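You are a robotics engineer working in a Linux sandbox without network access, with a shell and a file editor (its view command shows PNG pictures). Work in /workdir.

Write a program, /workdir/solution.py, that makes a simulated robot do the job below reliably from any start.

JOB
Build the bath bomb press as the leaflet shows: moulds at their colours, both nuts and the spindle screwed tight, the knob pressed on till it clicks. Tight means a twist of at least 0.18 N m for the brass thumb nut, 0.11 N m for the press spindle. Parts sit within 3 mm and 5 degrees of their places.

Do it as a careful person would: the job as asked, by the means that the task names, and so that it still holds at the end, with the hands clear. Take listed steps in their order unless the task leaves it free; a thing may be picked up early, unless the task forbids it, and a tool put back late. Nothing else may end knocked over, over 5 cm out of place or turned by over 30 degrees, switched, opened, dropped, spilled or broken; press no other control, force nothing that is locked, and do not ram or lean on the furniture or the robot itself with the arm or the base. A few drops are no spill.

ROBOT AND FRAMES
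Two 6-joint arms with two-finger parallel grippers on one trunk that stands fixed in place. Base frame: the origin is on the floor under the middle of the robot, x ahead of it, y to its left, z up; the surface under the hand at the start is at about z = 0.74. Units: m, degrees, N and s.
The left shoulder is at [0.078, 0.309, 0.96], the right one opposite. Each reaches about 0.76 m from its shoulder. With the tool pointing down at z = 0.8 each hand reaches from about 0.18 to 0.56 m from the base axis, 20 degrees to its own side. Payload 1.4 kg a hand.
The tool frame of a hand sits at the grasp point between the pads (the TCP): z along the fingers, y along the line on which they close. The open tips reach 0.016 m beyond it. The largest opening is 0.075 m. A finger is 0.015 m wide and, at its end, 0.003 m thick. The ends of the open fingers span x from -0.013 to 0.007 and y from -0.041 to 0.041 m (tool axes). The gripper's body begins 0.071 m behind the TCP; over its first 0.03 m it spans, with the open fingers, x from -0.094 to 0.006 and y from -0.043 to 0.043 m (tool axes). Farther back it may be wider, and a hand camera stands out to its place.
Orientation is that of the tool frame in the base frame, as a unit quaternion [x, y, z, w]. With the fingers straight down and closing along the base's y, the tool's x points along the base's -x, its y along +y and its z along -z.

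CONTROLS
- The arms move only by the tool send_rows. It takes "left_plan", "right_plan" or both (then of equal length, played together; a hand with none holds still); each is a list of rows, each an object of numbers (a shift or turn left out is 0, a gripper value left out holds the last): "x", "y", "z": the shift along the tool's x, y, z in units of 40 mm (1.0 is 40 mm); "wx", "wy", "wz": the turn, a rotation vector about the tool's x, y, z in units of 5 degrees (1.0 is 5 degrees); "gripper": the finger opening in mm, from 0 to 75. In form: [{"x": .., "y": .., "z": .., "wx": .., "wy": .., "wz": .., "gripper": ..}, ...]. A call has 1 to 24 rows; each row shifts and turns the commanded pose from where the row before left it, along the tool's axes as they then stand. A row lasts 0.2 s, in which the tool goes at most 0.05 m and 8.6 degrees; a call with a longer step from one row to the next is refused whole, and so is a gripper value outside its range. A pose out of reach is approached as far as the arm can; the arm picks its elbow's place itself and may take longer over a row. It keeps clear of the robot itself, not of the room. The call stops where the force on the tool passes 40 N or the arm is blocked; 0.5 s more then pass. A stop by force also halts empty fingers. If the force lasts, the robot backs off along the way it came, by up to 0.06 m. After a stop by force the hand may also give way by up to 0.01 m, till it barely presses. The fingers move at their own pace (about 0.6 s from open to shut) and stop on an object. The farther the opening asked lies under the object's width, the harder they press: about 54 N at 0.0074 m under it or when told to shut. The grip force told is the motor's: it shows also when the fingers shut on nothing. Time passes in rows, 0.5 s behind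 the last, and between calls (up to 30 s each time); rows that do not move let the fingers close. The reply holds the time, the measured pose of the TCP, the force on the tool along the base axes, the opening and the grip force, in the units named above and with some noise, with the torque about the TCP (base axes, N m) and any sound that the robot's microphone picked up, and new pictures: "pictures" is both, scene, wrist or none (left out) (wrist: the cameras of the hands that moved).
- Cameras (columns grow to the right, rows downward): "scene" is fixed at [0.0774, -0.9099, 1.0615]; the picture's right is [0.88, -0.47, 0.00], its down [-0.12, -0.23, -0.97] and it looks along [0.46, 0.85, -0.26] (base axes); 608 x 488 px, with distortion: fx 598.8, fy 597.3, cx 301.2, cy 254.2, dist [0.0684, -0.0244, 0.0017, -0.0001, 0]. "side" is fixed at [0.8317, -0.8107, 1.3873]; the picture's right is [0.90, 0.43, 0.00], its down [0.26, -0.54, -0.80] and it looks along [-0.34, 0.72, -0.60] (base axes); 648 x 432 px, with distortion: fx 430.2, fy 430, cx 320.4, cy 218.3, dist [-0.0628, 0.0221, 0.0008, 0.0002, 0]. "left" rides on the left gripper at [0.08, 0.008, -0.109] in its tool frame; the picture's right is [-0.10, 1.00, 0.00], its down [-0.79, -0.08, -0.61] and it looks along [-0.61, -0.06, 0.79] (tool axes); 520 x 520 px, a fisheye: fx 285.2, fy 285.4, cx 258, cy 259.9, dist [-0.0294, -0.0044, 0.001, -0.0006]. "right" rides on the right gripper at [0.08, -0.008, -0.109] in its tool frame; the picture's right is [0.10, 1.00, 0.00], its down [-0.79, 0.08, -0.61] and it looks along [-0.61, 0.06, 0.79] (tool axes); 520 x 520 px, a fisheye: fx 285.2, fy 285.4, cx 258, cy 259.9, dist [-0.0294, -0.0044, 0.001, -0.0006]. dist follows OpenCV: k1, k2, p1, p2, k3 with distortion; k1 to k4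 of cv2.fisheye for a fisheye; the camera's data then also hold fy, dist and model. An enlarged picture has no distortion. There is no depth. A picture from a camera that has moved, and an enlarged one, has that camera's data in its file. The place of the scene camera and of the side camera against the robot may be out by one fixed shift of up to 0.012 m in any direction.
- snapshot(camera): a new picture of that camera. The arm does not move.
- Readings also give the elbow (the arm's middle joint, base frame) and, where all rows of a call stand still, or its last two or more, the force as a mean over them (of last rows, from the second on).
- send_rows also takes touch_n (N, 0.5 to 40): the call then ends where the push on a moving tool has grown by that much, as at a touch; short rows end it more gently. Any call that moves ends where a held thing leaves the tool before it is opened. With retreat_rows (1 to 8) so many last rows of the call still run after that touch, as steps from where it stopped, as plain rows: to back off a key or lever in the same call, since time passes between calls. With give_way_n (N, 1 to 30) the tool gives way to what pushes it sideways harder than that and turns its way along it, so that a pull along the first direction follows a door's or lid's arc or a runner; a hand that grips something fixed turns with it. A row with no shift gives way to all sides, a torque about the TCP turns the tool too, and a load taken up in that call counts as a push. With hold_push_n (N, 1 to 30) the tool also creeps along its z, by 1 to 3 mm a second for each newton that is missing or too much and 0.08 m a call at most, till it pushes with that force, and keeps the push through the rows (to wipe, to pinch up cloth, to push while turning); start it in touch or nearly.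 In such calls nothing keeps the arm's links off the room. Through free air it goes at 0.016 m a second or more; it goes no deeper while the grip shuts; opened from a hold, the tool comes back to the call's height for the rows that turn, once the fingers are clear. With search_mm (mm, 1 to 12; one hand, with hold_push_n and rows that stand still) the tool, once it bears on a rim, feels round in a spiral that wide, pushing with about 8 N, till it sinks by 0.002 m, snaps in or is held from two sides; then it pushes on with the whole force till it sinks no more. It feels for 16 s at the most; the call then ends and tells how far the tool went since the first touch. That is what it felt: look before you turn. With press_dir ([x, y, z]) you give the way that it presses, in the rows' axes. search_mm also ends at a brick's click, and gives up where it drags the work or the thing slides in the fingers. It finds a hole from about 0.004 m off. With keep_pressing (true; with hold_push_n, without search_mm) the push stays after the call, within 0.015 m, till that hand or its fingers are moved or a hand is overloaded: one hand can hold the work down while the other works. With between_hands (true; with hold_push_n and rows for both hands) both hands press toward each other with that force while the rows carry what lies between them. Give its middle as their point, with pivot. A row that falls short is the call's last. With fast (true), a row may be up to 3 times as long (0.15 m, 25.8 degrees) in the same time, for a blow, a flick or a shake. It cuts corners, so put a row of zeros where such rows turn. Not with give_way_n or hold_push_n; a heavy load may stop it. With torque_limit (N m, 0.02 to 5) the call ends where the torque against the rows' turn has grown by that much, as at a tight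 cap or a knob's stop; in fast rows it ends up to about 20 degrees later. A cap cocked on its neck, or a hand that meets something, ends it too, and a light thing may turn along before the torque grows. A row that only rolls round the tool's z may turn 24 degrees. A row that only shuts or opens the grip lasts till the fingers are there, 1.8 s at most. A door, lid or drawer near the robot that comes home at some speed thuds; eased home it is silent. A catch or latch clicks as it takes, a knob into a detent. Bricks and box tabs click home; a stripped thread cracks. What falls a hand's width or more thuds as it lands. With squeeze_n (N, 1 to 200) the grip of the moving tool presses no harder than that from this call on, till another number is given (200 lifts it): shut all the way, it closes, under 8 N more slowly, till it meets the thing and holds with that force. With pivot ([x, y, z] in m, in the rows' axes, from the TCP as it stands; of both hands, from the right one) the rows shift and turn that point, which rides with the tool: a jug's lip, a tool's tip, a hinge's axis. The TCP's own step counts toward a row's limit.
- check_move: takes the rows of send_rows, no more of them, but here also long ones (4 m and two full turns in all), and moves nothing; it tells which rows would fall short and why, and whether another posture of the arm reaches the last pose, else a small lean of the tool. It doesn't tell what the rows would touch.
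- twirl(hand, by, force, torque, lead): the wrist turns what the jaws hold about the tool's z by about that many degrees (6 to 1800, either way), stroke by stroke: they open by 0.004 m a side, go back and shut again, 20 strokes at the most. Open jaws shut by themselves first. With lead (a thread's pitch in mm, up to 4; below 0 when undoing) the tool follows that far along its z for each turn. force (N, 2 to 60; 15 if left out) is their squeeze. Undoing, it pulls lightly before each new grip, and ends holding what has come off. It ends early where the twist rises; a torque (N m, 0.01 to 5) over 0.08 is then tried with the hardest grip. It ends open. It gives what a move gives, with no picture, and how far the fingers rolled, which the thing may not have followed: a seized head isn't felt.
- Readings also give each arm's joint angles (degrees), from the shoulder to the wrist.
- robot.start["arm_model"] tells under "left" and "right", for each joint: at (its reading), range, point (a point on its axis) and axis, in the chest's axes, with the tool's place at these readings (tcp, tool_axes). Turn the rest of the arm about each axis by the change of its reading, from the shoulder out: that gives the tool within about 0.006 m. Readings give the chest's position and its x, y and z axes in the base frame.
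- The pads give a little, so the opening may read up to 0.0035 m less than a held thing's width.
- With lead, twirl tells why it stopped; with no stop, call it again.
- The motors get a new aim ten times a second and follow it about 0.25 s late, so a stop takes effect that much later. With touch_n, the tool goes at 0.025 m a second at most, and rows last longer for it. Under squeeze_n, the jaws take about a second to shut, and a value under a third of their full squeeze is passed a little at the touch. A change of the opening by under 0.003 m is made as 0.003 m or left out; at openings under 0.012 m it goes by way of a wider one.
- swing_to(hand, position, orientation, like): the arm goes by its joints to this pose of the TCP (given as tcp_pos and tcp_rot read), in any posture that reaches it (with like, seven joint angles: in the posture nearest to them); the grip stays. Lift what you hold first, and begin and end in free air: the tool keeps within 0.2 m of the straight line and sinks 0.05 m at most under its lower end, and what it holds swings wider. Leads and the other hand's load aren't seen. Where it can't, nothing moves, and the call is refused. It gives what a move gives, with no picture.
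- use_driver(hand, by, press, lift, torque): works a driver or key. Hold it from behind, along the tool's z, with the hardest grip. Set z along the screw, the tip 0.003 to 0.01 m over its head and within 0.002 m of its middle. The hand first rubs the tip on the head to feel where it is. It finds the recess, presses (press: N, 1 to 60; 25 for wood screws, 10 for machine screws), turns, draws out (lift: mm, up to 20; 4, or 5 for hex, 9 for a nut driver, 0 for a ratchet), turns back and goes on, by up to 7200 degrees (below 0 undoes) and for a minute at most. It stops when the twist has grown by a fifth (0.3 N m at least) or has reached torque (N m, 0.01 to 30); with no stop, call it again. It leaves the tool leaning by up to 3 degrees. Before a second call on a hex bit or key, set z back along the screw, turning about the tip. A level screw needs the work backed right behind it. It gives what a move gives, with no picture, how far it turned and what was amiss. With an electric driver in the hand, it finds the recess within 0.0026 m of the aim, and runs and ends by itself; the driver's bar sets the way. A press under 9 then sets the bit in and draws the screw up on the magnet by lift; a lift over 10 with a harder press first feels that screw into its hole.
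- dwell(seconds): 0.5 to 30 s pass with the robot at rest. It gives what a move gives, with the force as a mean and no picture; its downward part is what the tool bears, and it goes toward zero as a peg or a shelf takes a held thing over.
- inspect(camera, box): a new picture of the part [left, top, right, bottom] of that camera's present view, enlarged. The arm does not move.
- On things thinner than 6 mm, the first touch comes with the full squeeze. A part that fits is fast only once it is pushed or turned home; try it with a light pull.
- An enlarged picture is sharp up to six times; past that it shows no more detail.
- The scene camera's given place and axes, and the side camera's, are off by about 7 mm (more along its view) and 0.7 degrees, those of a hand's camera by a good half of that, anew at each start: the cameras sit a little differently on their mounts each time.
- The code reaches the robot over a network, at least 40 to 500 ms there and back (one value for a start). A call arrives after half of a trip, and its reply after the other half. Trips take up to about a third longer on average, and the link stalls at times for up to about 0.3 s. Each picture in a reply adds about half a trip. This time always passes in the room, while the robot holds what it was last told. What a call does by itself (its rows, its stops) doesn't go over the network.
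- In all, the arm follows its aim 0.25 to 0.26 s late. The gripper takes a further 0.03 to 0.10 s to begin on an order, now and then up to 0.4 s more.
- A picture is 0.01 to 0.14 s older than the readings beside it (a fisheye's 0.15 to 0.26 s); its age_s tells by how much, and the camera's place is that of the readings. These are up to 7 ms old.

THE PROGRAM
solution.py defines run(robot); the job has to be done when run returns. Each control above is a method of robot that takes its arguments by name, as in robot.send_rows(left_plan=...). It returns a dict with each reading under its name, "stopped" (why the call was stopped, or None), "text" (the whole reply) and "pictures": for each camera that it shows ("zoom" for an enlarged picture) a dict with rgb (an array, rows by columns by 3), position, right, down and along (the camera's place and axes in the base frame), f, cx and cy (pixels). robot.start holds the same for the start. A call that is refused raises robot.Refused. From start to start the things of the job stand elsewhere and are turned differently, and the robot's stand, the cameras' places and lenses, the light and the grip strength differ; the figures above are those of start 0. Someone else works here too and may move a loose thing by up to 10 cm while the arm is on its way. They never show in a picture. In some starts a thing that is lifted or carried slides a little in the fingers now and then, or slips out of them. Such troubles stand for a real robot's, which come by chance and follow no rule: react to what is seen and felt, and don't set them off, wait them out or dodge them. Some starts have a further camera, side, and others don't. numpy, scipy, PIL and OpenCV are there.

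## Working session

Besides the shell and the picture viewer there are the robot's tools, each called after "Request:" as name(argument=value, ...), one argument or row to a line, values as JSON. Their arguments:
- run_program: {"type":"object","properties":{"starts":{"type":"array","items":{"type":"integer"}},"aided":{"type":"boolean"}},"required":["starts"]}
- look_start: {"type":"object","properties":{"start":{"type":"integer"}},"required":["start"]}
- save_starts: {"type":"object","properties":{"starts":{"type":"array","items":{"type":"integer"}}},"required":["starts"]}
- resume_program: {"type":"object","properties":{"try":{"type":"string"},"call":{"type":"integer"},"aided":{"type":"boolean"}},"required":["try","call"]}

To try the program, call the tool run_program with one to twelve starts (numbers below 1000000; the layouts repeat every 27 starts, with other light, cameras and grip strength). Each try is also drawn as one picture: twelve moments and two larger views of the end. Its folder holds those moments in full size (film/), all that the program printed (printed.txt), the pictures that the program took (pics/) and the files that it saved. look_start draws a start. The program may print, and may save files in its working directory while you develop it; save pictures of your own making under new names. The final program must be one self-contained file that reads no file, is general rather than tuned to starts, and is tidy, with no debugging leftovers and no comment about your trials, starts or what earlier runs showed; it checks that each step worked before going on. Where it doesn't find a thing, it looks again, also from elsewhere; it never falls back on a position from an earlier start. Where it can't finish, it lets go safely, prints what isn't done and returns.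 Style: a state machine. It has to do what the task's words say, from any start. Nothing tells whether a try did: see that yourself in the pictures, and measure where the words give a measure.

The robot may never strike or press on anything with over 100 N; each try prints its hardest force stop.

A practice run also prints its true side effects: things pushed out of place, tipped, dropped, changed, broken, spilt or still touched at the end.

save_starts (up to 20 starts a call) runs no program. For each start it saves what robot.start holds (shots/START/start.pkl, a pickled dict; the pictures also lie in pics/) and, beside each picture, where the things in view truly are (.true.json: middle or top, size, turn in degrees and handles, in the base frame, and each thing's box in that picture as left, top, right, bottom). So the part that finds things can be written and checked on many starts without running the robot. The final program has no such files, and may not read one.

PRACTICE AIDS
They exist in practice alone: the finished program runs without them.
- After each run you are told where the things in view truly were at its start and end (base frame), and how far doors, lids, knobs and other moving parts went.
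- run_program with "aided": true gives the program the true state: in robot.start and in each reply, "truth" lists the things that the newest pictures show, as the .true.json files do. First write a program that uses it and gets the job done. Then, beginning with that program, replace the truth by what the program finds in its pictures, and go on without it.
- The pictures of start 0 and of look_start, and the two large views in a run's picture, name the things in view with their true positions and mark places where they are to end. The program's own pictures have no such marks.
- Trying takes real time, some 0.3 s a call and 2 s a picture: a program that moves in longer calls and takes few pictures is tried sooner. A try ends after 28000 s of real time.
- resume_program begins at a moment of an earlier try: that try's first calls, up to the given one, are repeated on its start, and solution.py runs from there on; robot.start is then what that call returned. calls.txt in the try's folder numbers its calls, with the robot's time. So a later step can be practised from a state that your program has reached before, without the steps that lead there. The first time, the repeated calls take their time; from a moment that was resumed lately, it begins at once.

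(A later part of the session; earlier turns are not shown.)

View /workdir/v/a.png

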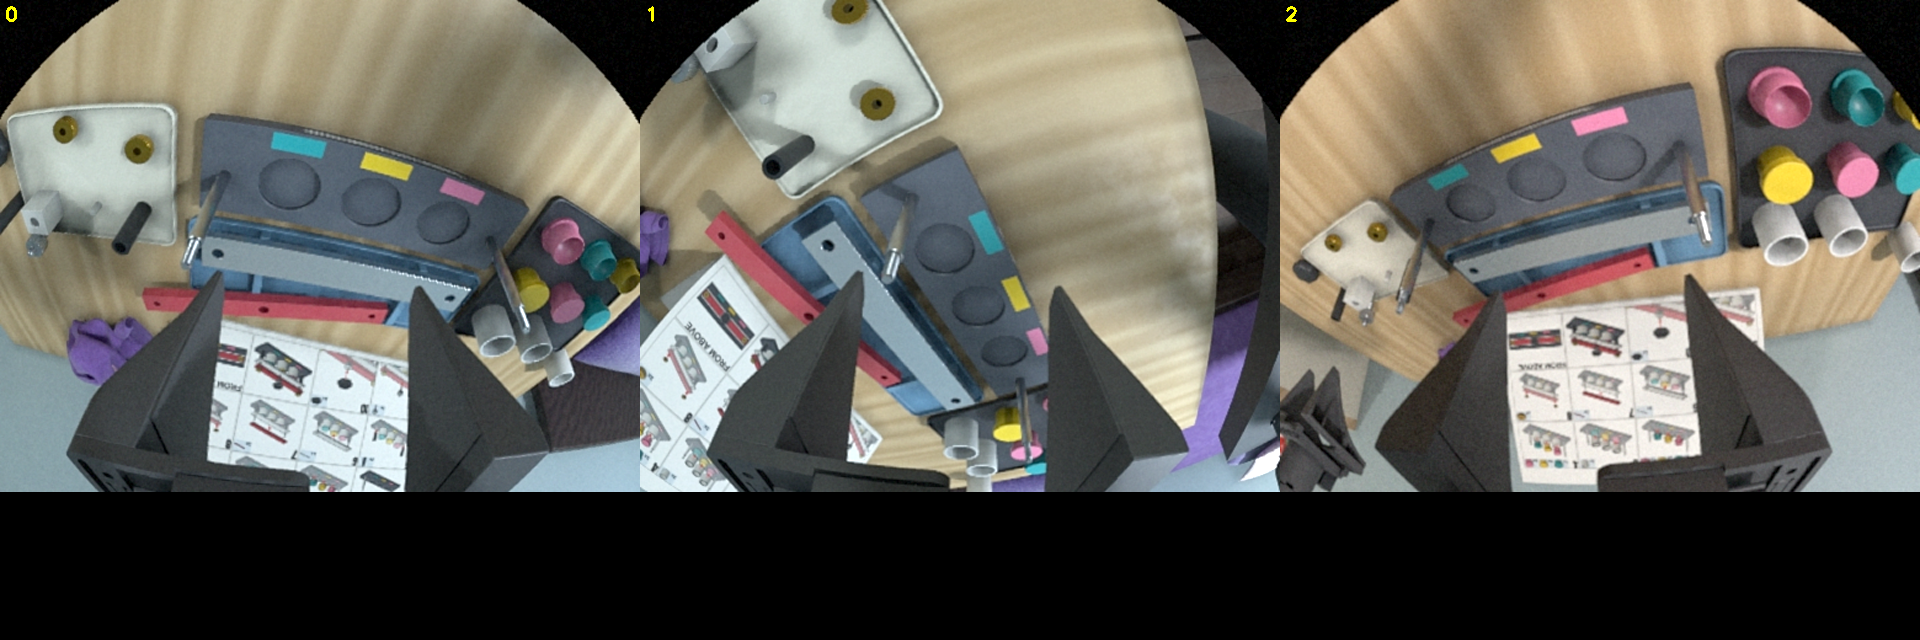

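```bash
cd /workdir && ls && wc -l src/*.py && cat build.sh
```

```text
bak
build.sh
cal0.pkl
cal13.pkl
calib.py
dims.py
e6.py
e7.py
e8.py
ed.py
exp_head.py
fake.py
fing.py
hooks.txt
kin.py
lib.py
mont.py
old
ov.py
pics
runs
shapes0.py
shots
solution.py
src
start0
t10.py
t11.py
t12.py
t13.py
t14.py
t15.py
t16.py
t17.py
t18.py
t19.py
t2.py
t20.py
t21.py
t22.py
t23.py
t24.py
t3.py
t4.py
t5.py
t6.py
t7.py
t8.py
t9.py
tools.py
truth.py
v
vis.py
    90 src/dev.py
    21 src/p0_head.py
    74 src/p1_geo.py
   185 src/p2_parts.py
   127 src/p2_shape.py
   105 src/p2_view.py
   141 src/p3_arm.py
   417 src/p4_world.py
   308 src/p5_plan.py
   144 src/p6_rig.py
   555 src/p7_job.py
    11 src/p8_run.py
  2178 total
#!/bin/bash
# usage: build.sh [STOP_AT] [RESUME]
cd /workdir; cat src/p0_head.py src/p1_geo.py src/p2_view.py src/p2_shape.py src/p2_parts.py src/p3_arm.py src/p4_world.py src/p[5-9]*.py src/dev.py > lib.py
echo "STOP_AT, RESUME = '$1', '$2'" >> lib.py
```

```bash
cd /workdir && cat src/p0*.py src/p1*.py
```

```text
"""Builds the bath bomb press with two arms, guided by the hand cameras.

One Kalman filter holds the errors of both arms and the poses of all things; it is fed by
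fitting the things' outlines to the pictures. A state machine takes the leaflet's steps in
order, checks each one and repeats what has failed. Lengths are metres, angles radians.
"""
import contextlib
import itertools
from dataclasses import dataclass
from functools import cached_property, lru_cache
from operator import itemgetter

import cv2
import numpy as np
from scipy.spatial import ConvexHull
from scipy.spatial.transform import Rotation

MM = 0.001
DEG = np.pi / 180
X, Y, Z = np.eye(3)
FIRST = itemgetter(0)


# ---------------------------------------------------------------- poses

def norm(v):
    return np.sqrt(np.square(v).sum(-1))


def unit(v):
    return v / np.maximum(norm(v), 1e-12)[..., None]


def skew(v):
    return np.array([[0, -v[2], v[1]], [v[2], 0, -v[0]], [-v[1], v[0], 0]])


def turn(vector):
    angle, k = norm(vector) + 1e-12, skew(vector)
    return np.eye(3) + np.sin(angle) / angle * k + (1 - np.cos(angle)) / angle ** 2 * k @ k


def pose(rotation=np.eye(3), position=(0, 0, 0)):
    result = np.eye(4)
    result[:3, :3], result[:3, 3] = rotation, position
    return result


def shift(vector):
    return pose(position=vector)


def yawed(angle):
    return pose(turn(angle * Z))


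def inverse(t):
    return pose(t[:3, :3].T, -t[:3, :3].T @ t[:3, 3])


def carry(t, points):
    return points @ t[:3, :3].T + t[:3, 3]


def from_twist(twist):
    return pose(turn(twist[3:]), twist[:3])


def to_twist(t):
    return np.concatenate([t[:3, 3], Rotation.from_matrix(t[:3, :3]).as_rotvec()])


def adjoint(t):
    result = np.zeros((6, 6))
    result[:3, :3] = result[3:, 3:] = t[:3, :3]
    result[:3, 3:] = skew(t[:3, 3]) @ t[:3, :3]
    return result


def spread(millimetres, degrees):
    """Standard deviations of a twist."""
    return np.concatenate([np.ones(3) * millimetres * MM, np.ones(3) * degrees * DEG])


def wrap(angle, period=2 * np.pi):
    return (angle + period / 2) % period - period / 2


def bearing(vector):
    return np.arctan2(vector[1], vector[0])


def aimed(heading, tilt=0.0, lean=0.0):
    """Tool axes, fingers down: the camera looks along heading, tilt swings the tips that way."""
    return turn(heading * Z) @ turn(lean * X) @ turn(-tilt * Y) @ np.diag([-1.0, 1.0, -1.0])
```

```bash
cd /workdir && cat src/p2_view.py src/p2_shape.py src/p2_parts.py
```

```text
# ---------------------------------------------------------------- pictures

GAMMA = 2.2
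# Against the grey gripper: log red/green, log blue/green, their spreads, least and most log brightness.
PALETTE = {'pink': (0.61, 0.24, 0.12, 0.05, -9, 9), 'yellow': (0.17, -1.45, 0.06, 0.35, -9, 9),
           'teal': (-1.15, 0.02, 0.3, 0.06, -9, 9), 'red': (0.89, 0.08, 0.12, 0.05, -9, 9),
           'brass': (0.19, -1.0, 0.07, 0.22, -9, 9), 'blue': (-0.33, 0.19, 0.08, 0.05, -9, 9),
           'white': (0.0, -0.02, 0.04, 0.05, 0.55, 9), 'cream': (0.01, -0.1, 0.03, 0.03, 0.4, 9),
           'black': (-0.02, -0.02, 0.07, 0.09, -9, 0.7), 'steel': (-0.06, 0.01, 0.045, 0.04, 0.2, 9),
           'mirror': (0.0, -0.08, 0.06, 0.1, 0.1, 1.1)}
COLOURS = list(PALETTE)


class View:
    """A hand camera's picture with its lens; focus is the place that it was taken to search."""

    def __init__(self, picture):
        self.rgb, self.focus = picture['rgb'], None
        self.size = np.array(self.rgb.shape[1::-1])
        self.focal = np.array([picture['f'], picture['fy']])
        self.centre = np.array([picture['cx'], picture['cy']])
        self.bends = [*picture['dist'][::-1], 1]
        self.light = cv2.GaussianBlur((self.rgb.astype('float32') + 6) ** GAMMA, (0, 0), 0.7)
        self.charts = {}

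    def project(self, points):
        out = norm(points[..., :2]) + 1e-9
        angle = np.arctan2(out, points[..., 2])
        bent = angle * np.polyval(self.bends, np.minimum(angle ** 2, 2))
        return points[..., :2] * (bent / out)[..., None] * self.focal + self.centre

    def inside(self, pixels, margin=4):
        framed = ((pixels > margin) & (pixels < self.size - 1 - margin)).all(-1)
        return framed & (norm(pixels - self.centre) < self.focal[0] - margin)

    def sample(self, image, pixels):
        flat = pixels.astype('float32').reshape(len(pixels), -1, 2)
        found = cv2.remap(image, flat[..., 0], flat[..., 1], cv2.INTER_LINEAR, borderMode=cv2.BORDER_REPLICATE)
        return found.reshape(pixels.shape[:-1] + (-1,))

    def trace(self, placed, edges):
        """Pixels and normals of edge points, and how a twist of the thing moves them along the normals."""
        points = edges[:, :3]
        pixels = self.project(carry(placed, points))
        moves = np.array([self.project(carry(placed, points + 1e-5 * axis)) - pixels for axis in np.eye(3)]) / 1e-5
        normals = unit(np.einsum('anb,na->nb', moves, edges[:, 3:]))[:, ::-1] * (-1, 1)
        slope = np.einsum('anb,nb->na', moves, normals)
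        return pixels, normals, np.hstack([slope, np.cross(points, slope)])

    def nearest_edges(self, pixels, normals, reach):
        """How far along each normal the picture has an edge, and how strong that is."""
        steps = np.arange(-reach - 1.5, reach + 1.51, 0.5)
        beside = np.array([-1.5, 0, 1.5])[:, None] * (normals[:, None, None, ::-1] * (-1, 1))
        profile = self.sample(self.light, pixels[:, None, None] + steps[:, None, None] * normals[:, None, None] + beside).mean(2)
        rise = norm((profile[:, 4:] - profile[:, :-4]) * profile.mean(1, keepdims=True) ** (0.5 / GAMMA - 1)) / (4 * GAMMA)
        steps, middle = steps[3:-3], rise[:, 1:-1]
        peaks = (middle >= rise[:, :-2]) & (middle > rise[:, 2:]) & (middle > 0.25 * middle.max(1, keepdims=True))
        merit = peaks * np.sqrt(middle) * np.exp(-0.5 * (steps / (0.7 * reach + 0.5)) ** 2)
        best = merit.argmax(1)
        before, top, after = (rise[np.arange(len(best)), best + k] for k in range(3))
        offsets = steps[best] + np.clip(0.25 * (before - after) / np.minimum(before - 2 * top + after, -1e-6), -0.5, 0.5)
        return offsets, top * peaks.any(1)

    def chart(self, blur):
        """Eight maps of edges by direction, then one map for each colour."""
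        if blur not in self.charts:
            if not self.charts:
                self.charts[0] = np.concatenate([edge_maps(self.light), colour_maps(self.light)])
            self.charts[blur] = np.array([cv2.GaussianBlur(layer, (0, 0), blur) for layer in self.charts[0]])
            self.charts[blur][:8] *= np.sqrt(max(blur, 1))
        return self.charts[blur]

    def rate(self, placed, moves, edges, spots, colours, blur, free=None):
        """How well the picture shows a thing after each of these twists; only edges where free is set count."""
        normals = self.trace(placed, edges)[1]
        layers = np.concatenate([np.round(np.arctan2(normals[:, 1], normals[:, 0]) * 8 / np.pi).astype(int) % 8, 8 + colours])
        points, chart, rates = np.vstack([edges[:, :3], spots]).astype('float32'), self.chart(blur), []
        for batch in np.array_split(moves, 1 + len(moves) // 1000):
            turned = placed[:3, :3] @ Rotation.from_rotvec(batch[:, 3:]).as_matrix()
            pixels = self.project(points @ turned.transpose(0, 2, 1) + carry(placed, batch[:, None, :3]))
            pixels = np.clip(pixels + 0.5, 0, self.size - 1).astype(int)
            found = chart[layers, pixels[..., 1], pixels[..., 0]]
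            if free is not None:
                found[:, :len(edges)] *= free[pixels[..., 1], pixels[..., 0]][:, :len(edges)]
            rates.append(found[:, :len(edges)].mean(1) * (0.2 + (found[:, len(edges):].mean(1) if len(spots) else 0.8)))
        return np.concatenate(rates)


def edge_maps(light):
    level = light ** (0.5 / GAMMA)
    across, down = cv2.Sobel(level, cv2.CV_32F, 1, 0) / 8, cv2.Sobel(level, cv2.CV_32F, 0, 1) / 8
    rises = np.array([norm(across * np.cos(a) + down * np.sin(a)) for a in np.arange(8) * np.pi / 8], 'float32')
    rises = np.maximum(rises - np.roll(rises, 4, 0), 0)
    return rises / (rises + 0.4)


def colour_maps(light):
    logs = np.log(light) / GAMMA
    logs -= np.median(logs[395:500:3, 200:330:3], axis=(0, 1))
    red, blue, level = logs[..., 0] - logs[..., 1], logs[..., 2] - logs[..., 1], logs.mean(2)
    return np.array([np.clip(0.5 + 3 * np.minimum(level - least, most - level), 0, 1)
                     / (1 + ((((red - r) / dr) ** 2 + ((blue - b) / db) ** 2) / 7) ** 2)
                     for r, b, dr, db, least, most in PALETTE.values()])


# ---------------------------------------------------------------- shapes

class Shape:
    """A thing's edges, coloured spots and solids in its own frame, given in millimetres.

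    Of a smooth thing only the contour shows; its upper edges run anticlockwise, its lower ones clockwise.
    A deck is the height at which other things may come to lie on it.
    """

    def __init__(self, mass=0.0, round=False, reversible=False, smooth=False, deck=None):
        self.mass, self.round, self.reversible, self.smooth, self.deck = mass, round, reversible, smooth, deck
        self.edges = np.zeros((0, 6))
        self.spots = np.zeros((0, 3))
        self.colours = np.zeros(0, int)
        self.sides, self.tubes, self.hulls = [], [], []
        self.cloud = np.zeros((0, 3))

    def line(self, *corners, spacing=8):
        for a, b in itertools.pairwise(np.array(corners, float)):
            count = max(2, int(norm(b - a) / spacing + 0.5))
            points = a + (b - a) * ((np.arange(count) + 0.8) / (count + 0.6))[:, None]
            self.edges = np.vstack([self.edges, np.hstack([points * MM, np.tile(unit(b - a), (count, 1))])])

    def rectangle(self, x0, x1, y0, y1, z, spacing=8):
        self.line((x0, y0, z), (x1, y0, z), (x1, y1, z), (x0, y1, z), (x0, y0, z), spacing=spacing)

    def ring(self, radius, z, x=0, y=0):
        points = circle(radius, z, x, y, int(12 + radius))
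        along = unit(np.roll(points, -1, 0) - np.roll(points, 1, 0))
        self.edges = np.vstack([self.edges, np.hstack([points * MM, along])])

    def rings(self, *circles):
        for radius, z in circles:
            self.ring(radius, z)

    def band(self, colour, *circles):
        self.paint(colour, np.vstack([circle(radius, z) for radius, z in circles]))

    def paint(self, colour, points):
        self.spots = np.vstack([self.spots, np.array(points) * MM])
        self.colours = np.append(self.colours, [COLOURS.index(colour)] * len(points))

    def hull(self, corners):
        hull = ConvexHull(np.array(corners, float) * MM)
        self.hulls.append(np.unique(hull.equations.round(6), axis=0))
        for face, others in enumerate(hull.neighbors):
            for k, other in enumerate(others):
                if other > face and hull.equations[face, :3] @ hull.equations[other, :3] < 0.98:
                    a, b = hull.points[np.delete(hull.simplices[face], k)]
                    self.cloud = np.vstack([self.cloud, np.linspace(a, b, 2 + int(norm(b - a) / (12 * MM)))])

    def box(self, x0, x1, y0, y1, z0, z1, outlined=True):
        self.hull(list(itertools.product((x0, x1), (y0, y1), (z0, z1))))
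        for z in (z0, z1) * outlined:
            self.rectangle(x0, x1, y0, y1, z)

    def tube(self, radius, z0, z1, x=0, y=0, bore=0, outlined=True):
        self.tubes.append(np.array([x, y, bore, radius, z0, z1]) * MM)
        rings = [circle(radius, z, x, y, 6 + int(radius / 3)) for z in np.linspace(z0, z1, 2 + int((z1 - z0) / 15))]
        self.cloud = np.vstack([self.cloud, np.vstack(rings) * MM])
        if outlined:
            self.sides.append(self.tubes[-1])

    @cached_property
    def middle(self):
        return (self.cloud.min(0) + self.cloud.max(0)) / 2

    @cached_property
    def centre(self):
        """The centre of mass."""
        if not self.round:
            return self.middle
        _, _, bore, radius, z0, z1 = np.transpose(self.tubes)
        return np.average((z0 + z1) / 2, weights=(radius ** 2 - bore ** 2) * (z1 - z0)) * Z

    @cached_property
    def radius(self):
        return norm(self.cloud - self.middle).max()

    def outline(self, eye):
        """Points on the edges, with the edges' directions, and on the flanks as seen from eye."""
        rays = eye - self.edges[:, :3]
        found = [self.edges[np.cross(self.edges[:, 3:], rays)[:, 2] * rays[:, 2] > 0] if self.smooth else self.edges]
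        for x, y, _, radius, z0, z1 in self.sides:
            count = 2 + int((z1 - z0) / (7 * MM))
            heights = z0 + (z1 - z0) * (np.arange(count) + 0.8) / (count + 0.6)
            half = np.arccos(min(radius / norm(eye[:2] - (x, y)), 1))
            for angle in bearing(eye[:2] - (x, y)) + np.array([-half, half]):
                found.append([[x + radius * np.cos(angle), y + radius * np.sin(angle), z, 0, 0, 1] for z in heights])
        return np.vstack(found)

    def hides(self, points, eye, grow):
        """Which points the solids, grown by so much, hide from eye."""
        rays, hidden = eye - points + 1e-9, np.zeros(len(points), bool)
        for planes in self.hulls:
            slope = rays @ planes[:, :3].T
            cut = (grow - planes[:, 3] - points @ planes[:, :3].T) / slope
            hidden |= np.where(slope > 0, cut, 1).min(1, initial=1) > np.where(slope < 0, cut, 0).max(1, initial=0)
        flat = np.square(rays[:, :2]).sum(1)
        for x, y, bore, radius, z0, z1 in self.tubes:
            ends = np.sort((np.array([z0 - grow, z1 + grow]) - points[:, 2:]) / rays[:, 2:])
            out = points[:, :2] - (x, y)
            nearest = -(out * rays[:, :2]).sum(1) / flat
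            passing = np.square(out).sum(1) - nearest ** 2 * flat
            outer, inner = (np.sqrt(np.maximum(r * r - passing, 0) / flat) for r in (radius + grow, max(bore - grow, 0)))
            enter = np.maximum(np.maximum(ends[:, 0], 0), nearest - outer)
            leave = np.minimum(np.minimum(ends[:, 1], 1), nearest + outer)
            hidden |= (leave > enter) & ((enter < nearest - inner) | (leave > nearest + inner))
        return hidden

    def gap(self, points):
        """The points' distances from the solids; negative inside."""
        gaps = [(points @ planes[:, :3].T + planes[:, 3]).max(1) for planes in self.hulls]
        for x, y, _, radius, z0, z1 in self.tubes:
            gaps.append(np.maximum(norm(points[:, :2] - (x, y)) - radius, abs(points[:, 2] - (z0 + z1) / 2) - (z1 - z0) / 2))
        return np.min(gaps, 0)


def circle(radius, z, x=0, y=0, count=12):
    angles = (np.arange(count) + 0.5) * 2 * np.pi / count
    return np.column_stack([x + radius * np.cos(angles), y + radius * np.sin(angles), np.full(count, z)])


def grid(*axes):
    return np.array(list(itertools.product(*axes)), float)


# ---------------------------------------------------------------- the kit

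TABLE = 0.740
POCKETS = {'teal': -78, 'yellow': 0, 'pink': 78}
POST = 137.0
SPINDLE_STAND = np.array([39.6, -65, 4])


def base_shape():
    shape = Shape(0.35, deck=0)
    shape.box(-53.3, 42.7, -160, 160, -16.6, 0)
    for colour, y in POCKETS.items():
        shape.ring(28.3, 0, y=y)
        shape.rectangle(-50.3, -34.3, y - 22, y + 22, 0)
        shape.paint(colour, grid((-46.3, -38.3), (y - 15, y - 5, y + 5, y + 15), [0]))
    for y in (-POST, POST):
        shape.tube(5.9, 0, 97.4, y=y)
        shape.tube(3.9, 97.4, 120, y=y)
        shape.ring(5.9, 97.4, y=y)
        shape.ring(3.4, 120, y=y)
    return shape


def lower_shape(colour):
    shape = Shape(0.04, round=True)
    shape.tube(27, 0, 5, outlined=False)
    shape.tube(21.9, 5, 30)
    shape.rings((27, 0), (27, 5), (21.9, 30))
    shape.band(colour, (16, 30), (23.9, 5), (22, 18), (20, 0))
    return shape


def upper_shape(colour):
    shape = Shape(0.05, round=True, deck=35.3)
    shape.tube(21.9, 0, 25.8)
    shape.tube(27, 25.8, 35.3)
    shape.rings((21.9, 0), (27, 25.8), (27, 35.3))
    shape.band(colour, (23, 35.3), (22.9, 10), (16, 0))
    return shape


def pipe_shape(colour, radius, bore, height):
    shape = Shape(0.03, round=True, reversible=True)
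    shape.tube(radius, 0, height, bore=bore)
    shape.rings((radius, 0), (radius, height), (bore, height), (bore, -0.1))
    shape.band(colour, ((radius + bore) / 2, height), (radius + 0.1, 0.4 * height), (radius + 0.1, 0.8 * height))
    return shape


def nut_shape():
    shape = Shape(0.06, round=True)
    shape.tube(9, 0, 5.3, outlined=False)
    shape.tube(14.5, 5.3, 14)
    shape.tube(14.2, 14, 15, outlined=False)
    shape.rings((14.5, 5.3), (14.2, 15), (4.2, 15), (9, 0), (4.2, 0))
    shape.band('brass', (10, 15), (14.6, 10), (11.7, 5.3))
    return shape


def slab_shape(colour, half, height, holes):
    shape = Shape(0.36, reversible=True, deck=height)
    shape.box(-half, half, -155, 155, 0, height)
    along = (-149, -110, -70, -25, 25, 70, 110, 149)
    for z, (y, radius) in itertools.product((0, height), holes):
        shape.ring(radius, z, y=y)
    shape.paint(colour, grid((-0.6 * half, 0.6 * half), along, (0, height)))
    shape.paint(colour, grid((-half, half), along, [height / 2]))
    return shape


def spindle_shape():
    shape = Shape(0.1, round=True)
    shape.tube(4.6, 0, 23)
    shape.tube(5.6, 23, 35, outlined=False)
    shape.tube(14, 35, 51)
    shape.tube(4, 51, 61)
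    shape.rings((4.6, 0), (14, 35), (14, 51), (4, 61))
    shape.band('mirror', (14.1, 43))
    shape.band('steel', (9, 51))
    return shape


def knob_shape():
    shape = Shape(0.03, round=True, smooth=True)
    shape.tube(12, 0, 10.5)
    shape.tube(23.4, 10.5, 24, outlined=False)
    angles = np.linspace(0, 2 * np.pi, 37)
    lobes = 25.75 + 1.85 * np.cos(6 * angles)
    for z, way in (23, 1), (11.5, -1):
        shape.line(*np.column_stack([lobes * np.cos(angles), way * lobes * np.sin(angles), np.full(37, z)]))
    shape.line(*circle(12, 0)[np.arange(12, -1, -1) % 12])
    shape.band('black', (17, 24), (19, 10.5), (23.9, 17))
    shape.cloud = np.vstack([shape.cloud, circle(27.2, 10.5, count=18) * MM, circle(27.2, 24, count=18) * MM])
    return shape


def tray_shape(colour, x, y, deck=None):
    shape = Shape(deck=deck)
    shape.box(-x, x, -y, y, 0, 3.5, outlined=False)
    for side in (1, -1):
        shape.box(side * x, side * (x - 2.7), -y, y, 0, 10, outlined=False)
        shape.box(-x, x, side * y, side * (y - 2.7), 0, 10, outlined=False)
        for inset, z in (0, 0.3), (0, 10), (2.7, 10):
            shape.line((side * (x - inset), 14 - y, z), (side * (x - inset), y - 14, z), spacing=14)
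            shape.line((14 - x, side * (y - inset), z), (x - 14, side * (y - inset), z), spacing=14)
    shape.paint(colour, grid(np.linspace(10 - x, x - 10, 4), np.linspace(10 - y, y - 10, 6), [4]))
    return shape


def cream_tray_shape():
    shape = tray_shape('cream', 85.5, 110.3)
    shape.box(21.6, 57.6, -83, -47, 4, 43.5)
    shape.ring(6.5, 43.5, 39.6, -65)
    for y in (10, 70):
        shape.tube(4, 4, 19.4, 39, y)
        shape.ring(4, 19.4, 39, y)
    return shape


def blue_tray_shape():
    shape = tray_shape('blue', 59.5, 172.7, deck=15)
    for y in (-90, 90):
        shape.box(-55.5, 55.5, y - 4, y + 4, 4, 15.5, outlined=False)
        shape.rectangle(-55.5, 55.5, y - 4, y + 4, 16)
    return shape


@lru_cache(200)
def hand_shape(opening, with_camera=True):
    shape = Shape()
    for side in (1, -1):
        def finger(*corners):
            return (np.array(corners) + (0, opening / MM / 2, 0)) * (1, side, 1)
        shape.line(*finger((7.06, 2.62, 14.82), (7.07, 7.39, -12.33), (7.2, 20.79, -44.88)), spacing=3)
        shape.line(*finger((6.02, 0.02, 15.44), (-6.44, -0.42, 13.21), (-53.08, 1.99, -40.99)), spacing=6)
        waist = [(7, 0, -12), (7, 7.4, -12), (-29, 0, -12), (-29, 7.4, -12)]
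        shape.hull(finger(*grid([7], (0, 3), [15.5]), *grid([-7], (0, 3), [13.2]), *waist))
        shape.hull(finger(*grid((7, -60), (0, 21), [-45]), *grid((7, -80), (0, 26), [-60]), *waist))
    shape.box(-94, 7, -63, 63, -71, -58, outlined=False)
    shape.box(-94, 7, -46, 46, -105, -71, outlined=False)
    shape.tube(36, -240, -105, x=-44, outlined=False)
    if with_camera:
        shape.box(69, 107, -23, 23, -139, -100, outlined=False)
        shape.box(-15, 69, -14, 14, -127, -113, outlined=False)
    return shape


SHAPES = {'black tray': tray_shape('black', 129.5, 129.5), 'cream tray': cream_tray_shape(),
          'blue tray': blue_tray_shape(), 'base': base_shape(),
          **{colour + ' lower mould': lower_shape(colour) for colour in POCKETS},
          **{colour + ' upper mould': upper_shape(colour) for colour in POCKETS},
          'sleeve': pipe_shape('white', 27.4, 23.9, 52), 'tube': pipe_shape('black', 10.5, 6.6, 63),
          'plate': slab_shape('steel', 22, 10, [(-POST, 6.7), (POST, 6.7)]),
          'bar': slab_shape('red', 15, 14, [(-POST, 4.6), (0, 6.3), (POST, 4.6)]),
          'nut': nut_shape(), 'spindle': spindle_shape(), 'knob': knob_shape()}


@lru_cache
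def stances(name):
    """The ways a part may rest with its centre over the origin, upright first, each with its two feet along x."""
    shape, found = SHAPES[name], []
    out = norm(shape.cloud[:, :2]) if shape.round else shape.cloud[:, 0]
    hull = ConvexHull(np.column_stack([np.append(out, -out), np.tile(shape.cloud[:, 2], 2)]).round(5))
    for (across, up, height), ends in zip(hull.equations, hull.points[hull.simplices]):
        rest = pose(turn(np.arctan2(across, -up) * Y), (0, 0, -height))
        rest[:2, 3] -= carry(rest, shape.centre)[:2]
        feet = np.sort(carry(rest, np.insert(ends, 1, 0, axis=1))[:, 0])
        mirrored = across < -0.01 or shape.reversible and up > 0.99
        if feet[1] - feet[0] > 7.9 * MM and max(feet[0], -feet[1]) < 0.8 * MM and not mirrored:
            found.append((rest, feet))
    return sorted(found, key=lambda stance: -stance[0][2, 2])


def resting_poses(name, upset):
    """The poses over the origin in which to look for a thing: as it is laid out, or any way at all."""
    shape = SHAPES[name]
    spins = [yawed(angle * DEG) for angle in ((0, 20, 40) if shape.smooth else (0,))]
    if not upset:
        lift = {'plate': 15, 'bar': 15, 'spindle': 4}.get(name, 2 * bool(shape.mass)) * MM
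        return [shift(lift * Z) @ spin for spin in (spins if shape.round else map(yawed, np.arange(-8, 9, 4) * DEG))]
    yaws = np.arange(0, 180 if shape.reversible else 360, 12 if shape.round else 4) * DEG
    return [shift(2 * MM * Z) @ yawed(yaw) @ rest @ spin for rest, _ in stances(name) for spin in spins
            for yaw in ((0,) if shape.round and abs(rest[2, 2]) > 0.99 else yaws)]
```

```bash
cd /workdir && cat src/p3_arm.py
```

```text
# ---------------------------------------------------------------- arms

JOINTS = [0, 1, 3, 4, 5, 6]
LINK_MASS = np.array([0, 1.4, 1.0, 0.45, 0.4, 0.7])
FLEX = np.array([0, 0.04, 0.2, 0.4, 1.5, 0]) * DEG
FRICTION = np.array([0.11, 0.25, 0.21, 0.18, 0.13, 0.13]) * DEG


class Arm:
    """One arm: its joints as read and as commanded, and where its tool truly is.

    errors holds joint offsets, link flex per N m, drift with posture, and the stand's twist.
    """

    def __init__(self, start, side):
        model, chest = start['arm_model'][side], np.array(start['chest position'])
        self.side = side
        self.rest = np.radians(model['at'])[JOINTS]
        self.limits = np.radians(model['range'])[JOINTS]
        self.points = np.array(model['point'])[JOINTS] + chest
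        self.axes = unit(np.array(model['axis'])[JOINTS])
        self.skews = np.array([skew(axis) for axis in self.axes])
        self.rest_tool = pose(Rotation.from_matrix(np.transpose(model['tool_axes'])).as_matrix(),
                              np.array(model['tcp']) + chest)
        self.errors = np.concatenate([np.zeros(6), FLEX, np.zeros(12)])
        self.held = None
        self.read(start)
        self.seen_from = self.q
        self.relax()

    def relax(self):
        """Takes the command to lie where the arm is."""
        self.aim, self.goal, self.sense = self.q, self.q, np.zeros(6)

    def read(self, reply):
        self.reading = pose(Rotation.from_quat(reply[self.side + '_tcp_rot']).as_matrix(),
                            reply[self.side + '_tcp_pos'])
        self.q = self.joints_for(self.reading, np.radians(reply[self.side + '_joint angles'])[JOINTS],
                                 margin=-0.2)[0]
        self.opening = reply[self.side + '_grip_width']
        self.twist, self.push = reply[self.side + '_ft_torque'][2], reply[self.side + '_contact_force'][2]

    def empty(self):
        return self.opening < 4 * MM

    def chain(self, q):
        """The tool's pose and each joint's axis and place at these angles."""
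        angle = (q - self.rest)[:, None, None]
        links = np.tile(np.eye(4), (6, 1, 1))
        links[:, :3, :3] += np.sin(angle) * self.skews + (1 - np.cos(angle)) * self.skews @ self.skews
        links[:, :3, 3] = self.points - np.einsum('jab,jb->ja', links[:, :3, :3], self.points)
        for j in range(1, 6):
            links[j] = links[j - 1] @ links[j]
        axes = np.einsum('jab,jb->ja', links[:, :3, :3], self.axes)
        points = np.einsum('jab,jb->ja', links[:, :3, :3], self.points) + links[:, :3, 3]
        return links[5] @ self.rest_tool, axes, points

    def weight_torques(self, q):
        tool, axes, points = self.chain(q)
        middles = np.vstack([(points[:4] + points[1:5]) / 2, points[5], carry(tool, np.array([-0.04, 0, -0.1]))])
        load = self.held.shape.mass if self.held else 0.0
        mass = np.cumsum(LINK_MASS[::-1])[::-1] + load
        moment = np.cumsum((LINK_MASS[:, None] * middles)[::-1], 0)[::-1] + load * tool[:3, 3]
        lever = moment - mass[:, None] * points
        return 9.81 * (axes[:, 1] * lever[:, 0] - axes[:, 0] * lever[:, 1])

    def bend(self, q):
        return self.errors[:6] + self.errors[6:12] * self.weight_torques(q) + self.errors[12:18]

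    def pose(self, q=None):
        q = self.q if q is None else q
        return from_twist(self.errors[18:]) @ self.chain(q + self.bend(q))[0]

    def jacobian(self, size):
        _, axes, points = self.chain(self.q + self.bend(self.q))
        screws = adjoint(from_twist(self.errors[18:])) @ np.hstack([np.cross(points, axes), axes]).T
        result = np.zeros((6, size))
        result[:, self.block] = np.hstack([screws, screws * self.weight_torques(self.q), screws, np.eye(6)])
        return result

    def nudge(self, step):
        self.errors += step

    def joints_for(self, target, q, margin=3 * DEG):
        """Joint angles that put the unbent arm's tool at target, and how far they miss it."""
        for _ in range(30):
            tool, axes, points = self.chain(q)
            miss = np.concatenate([target[:3, 3] - tool[:3, 3], 0.2 * to_twist(target @ inverse(tool))[3:]])
            if norm(miss) < 2e-5:
                break
            slope = np.hstack([np.cross(axes, tool[:3, 3] - points), 0.2 * axes]).T
            step = slope.T @ np.linalg.solve(slope @ slope.T + (1e-6 + 0.02 * miss @ miss) * np.eye(6), miss)
            q = np.clip(q + step * min(1, 0.5 / abs(step).max()), self.limits[:, 0] + margin, self.limits[:, 1] - margin)
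        return q, norm(miss)

    def solve(self, target, q=None):
        """Readings at which the tool is truly at target; None if that is out of easy reach."""
        target = inverse(from_twist(self.errors[18:])) @ target
        wrist = carry(target @ inverse(self.rest_tool), self.points[5])
        if norm(wrist - self.points[1]) > 0.6:
            return None
        bent, miss = self.joints_for(target, self.rest if q is None else q, margin=-5 * DEG)
        q = bent - self.bend(bent - self.errors[:6])
        return q if miss < 0.1 * MM and self.ease(q) > 0 else None

    def roll(self, q):
        """The last joint's angle, counted the way that screws go in."""
        return q[5] * np.sign(self.axes[5] @ self.rest_tool[:3, 2])

    def ease(self, q):
        """How far the joints are from their limits and the elbow from being stretched."""
        return min((q - self.limits[:, 0]).min() - 2 * DEG, (self.limits[:, 1] - q).min() - 2 * DEG, q[2] - 30 * DEG)

    def rows(self, path):
        """Rows that take the joints through these angles, one row each.

        The command (aim) runs ahead of each joint (goal) by its friction, the way that it turns (sense).
        """
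        rows, before = [], self.chain(self.aim)[0]
        for q in path:
            sense = np.clip(self.sense + (q - self.goal) / (0.04 * DEG), -1, 1)
            self.aim = self.aim + q - self.goal + FRICTION * (sense - self.sense)
            self.goal, self.sense, after = q, sense, self.chain(self.aim)[0]
            step = to_twist(inverse(before) @ after) / spread(40, 5)
            rows.append(dict(zip(('x', 'y', 'z', 'wx', 'wy', 'wz'), step.tolist())))
            before = after
        return rows

    def lengths(self, path):
        """How far the tool goes on each leg of a path, turns counted in."""
        tools = [self.chain(q)[0] for q in path]
        steps = np.array([to_twist(inverse(a) @ b) for a, b in itertools.pairwise(tools)])
        return np.maximum(norm(steps[:, :3]), 0.33 * norm(steps[:, 3:]))

    def spaced(self, corners, shares):
        """The joints at these shares of a path's length, and that length."""
        path = np.vstack([np.linspace(a, b, 2 + int(abs(b - a).max() / (8 * DEG))) for a, b in itertools.pairwise(corners)])
        marks = np.append(0, np.cumsum(self.lengths(path) + 1e-7))
        return np.column_stack([np.interp(shares * marks[-1], marks, joint) for joint in path.T]), marks[-1]
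```

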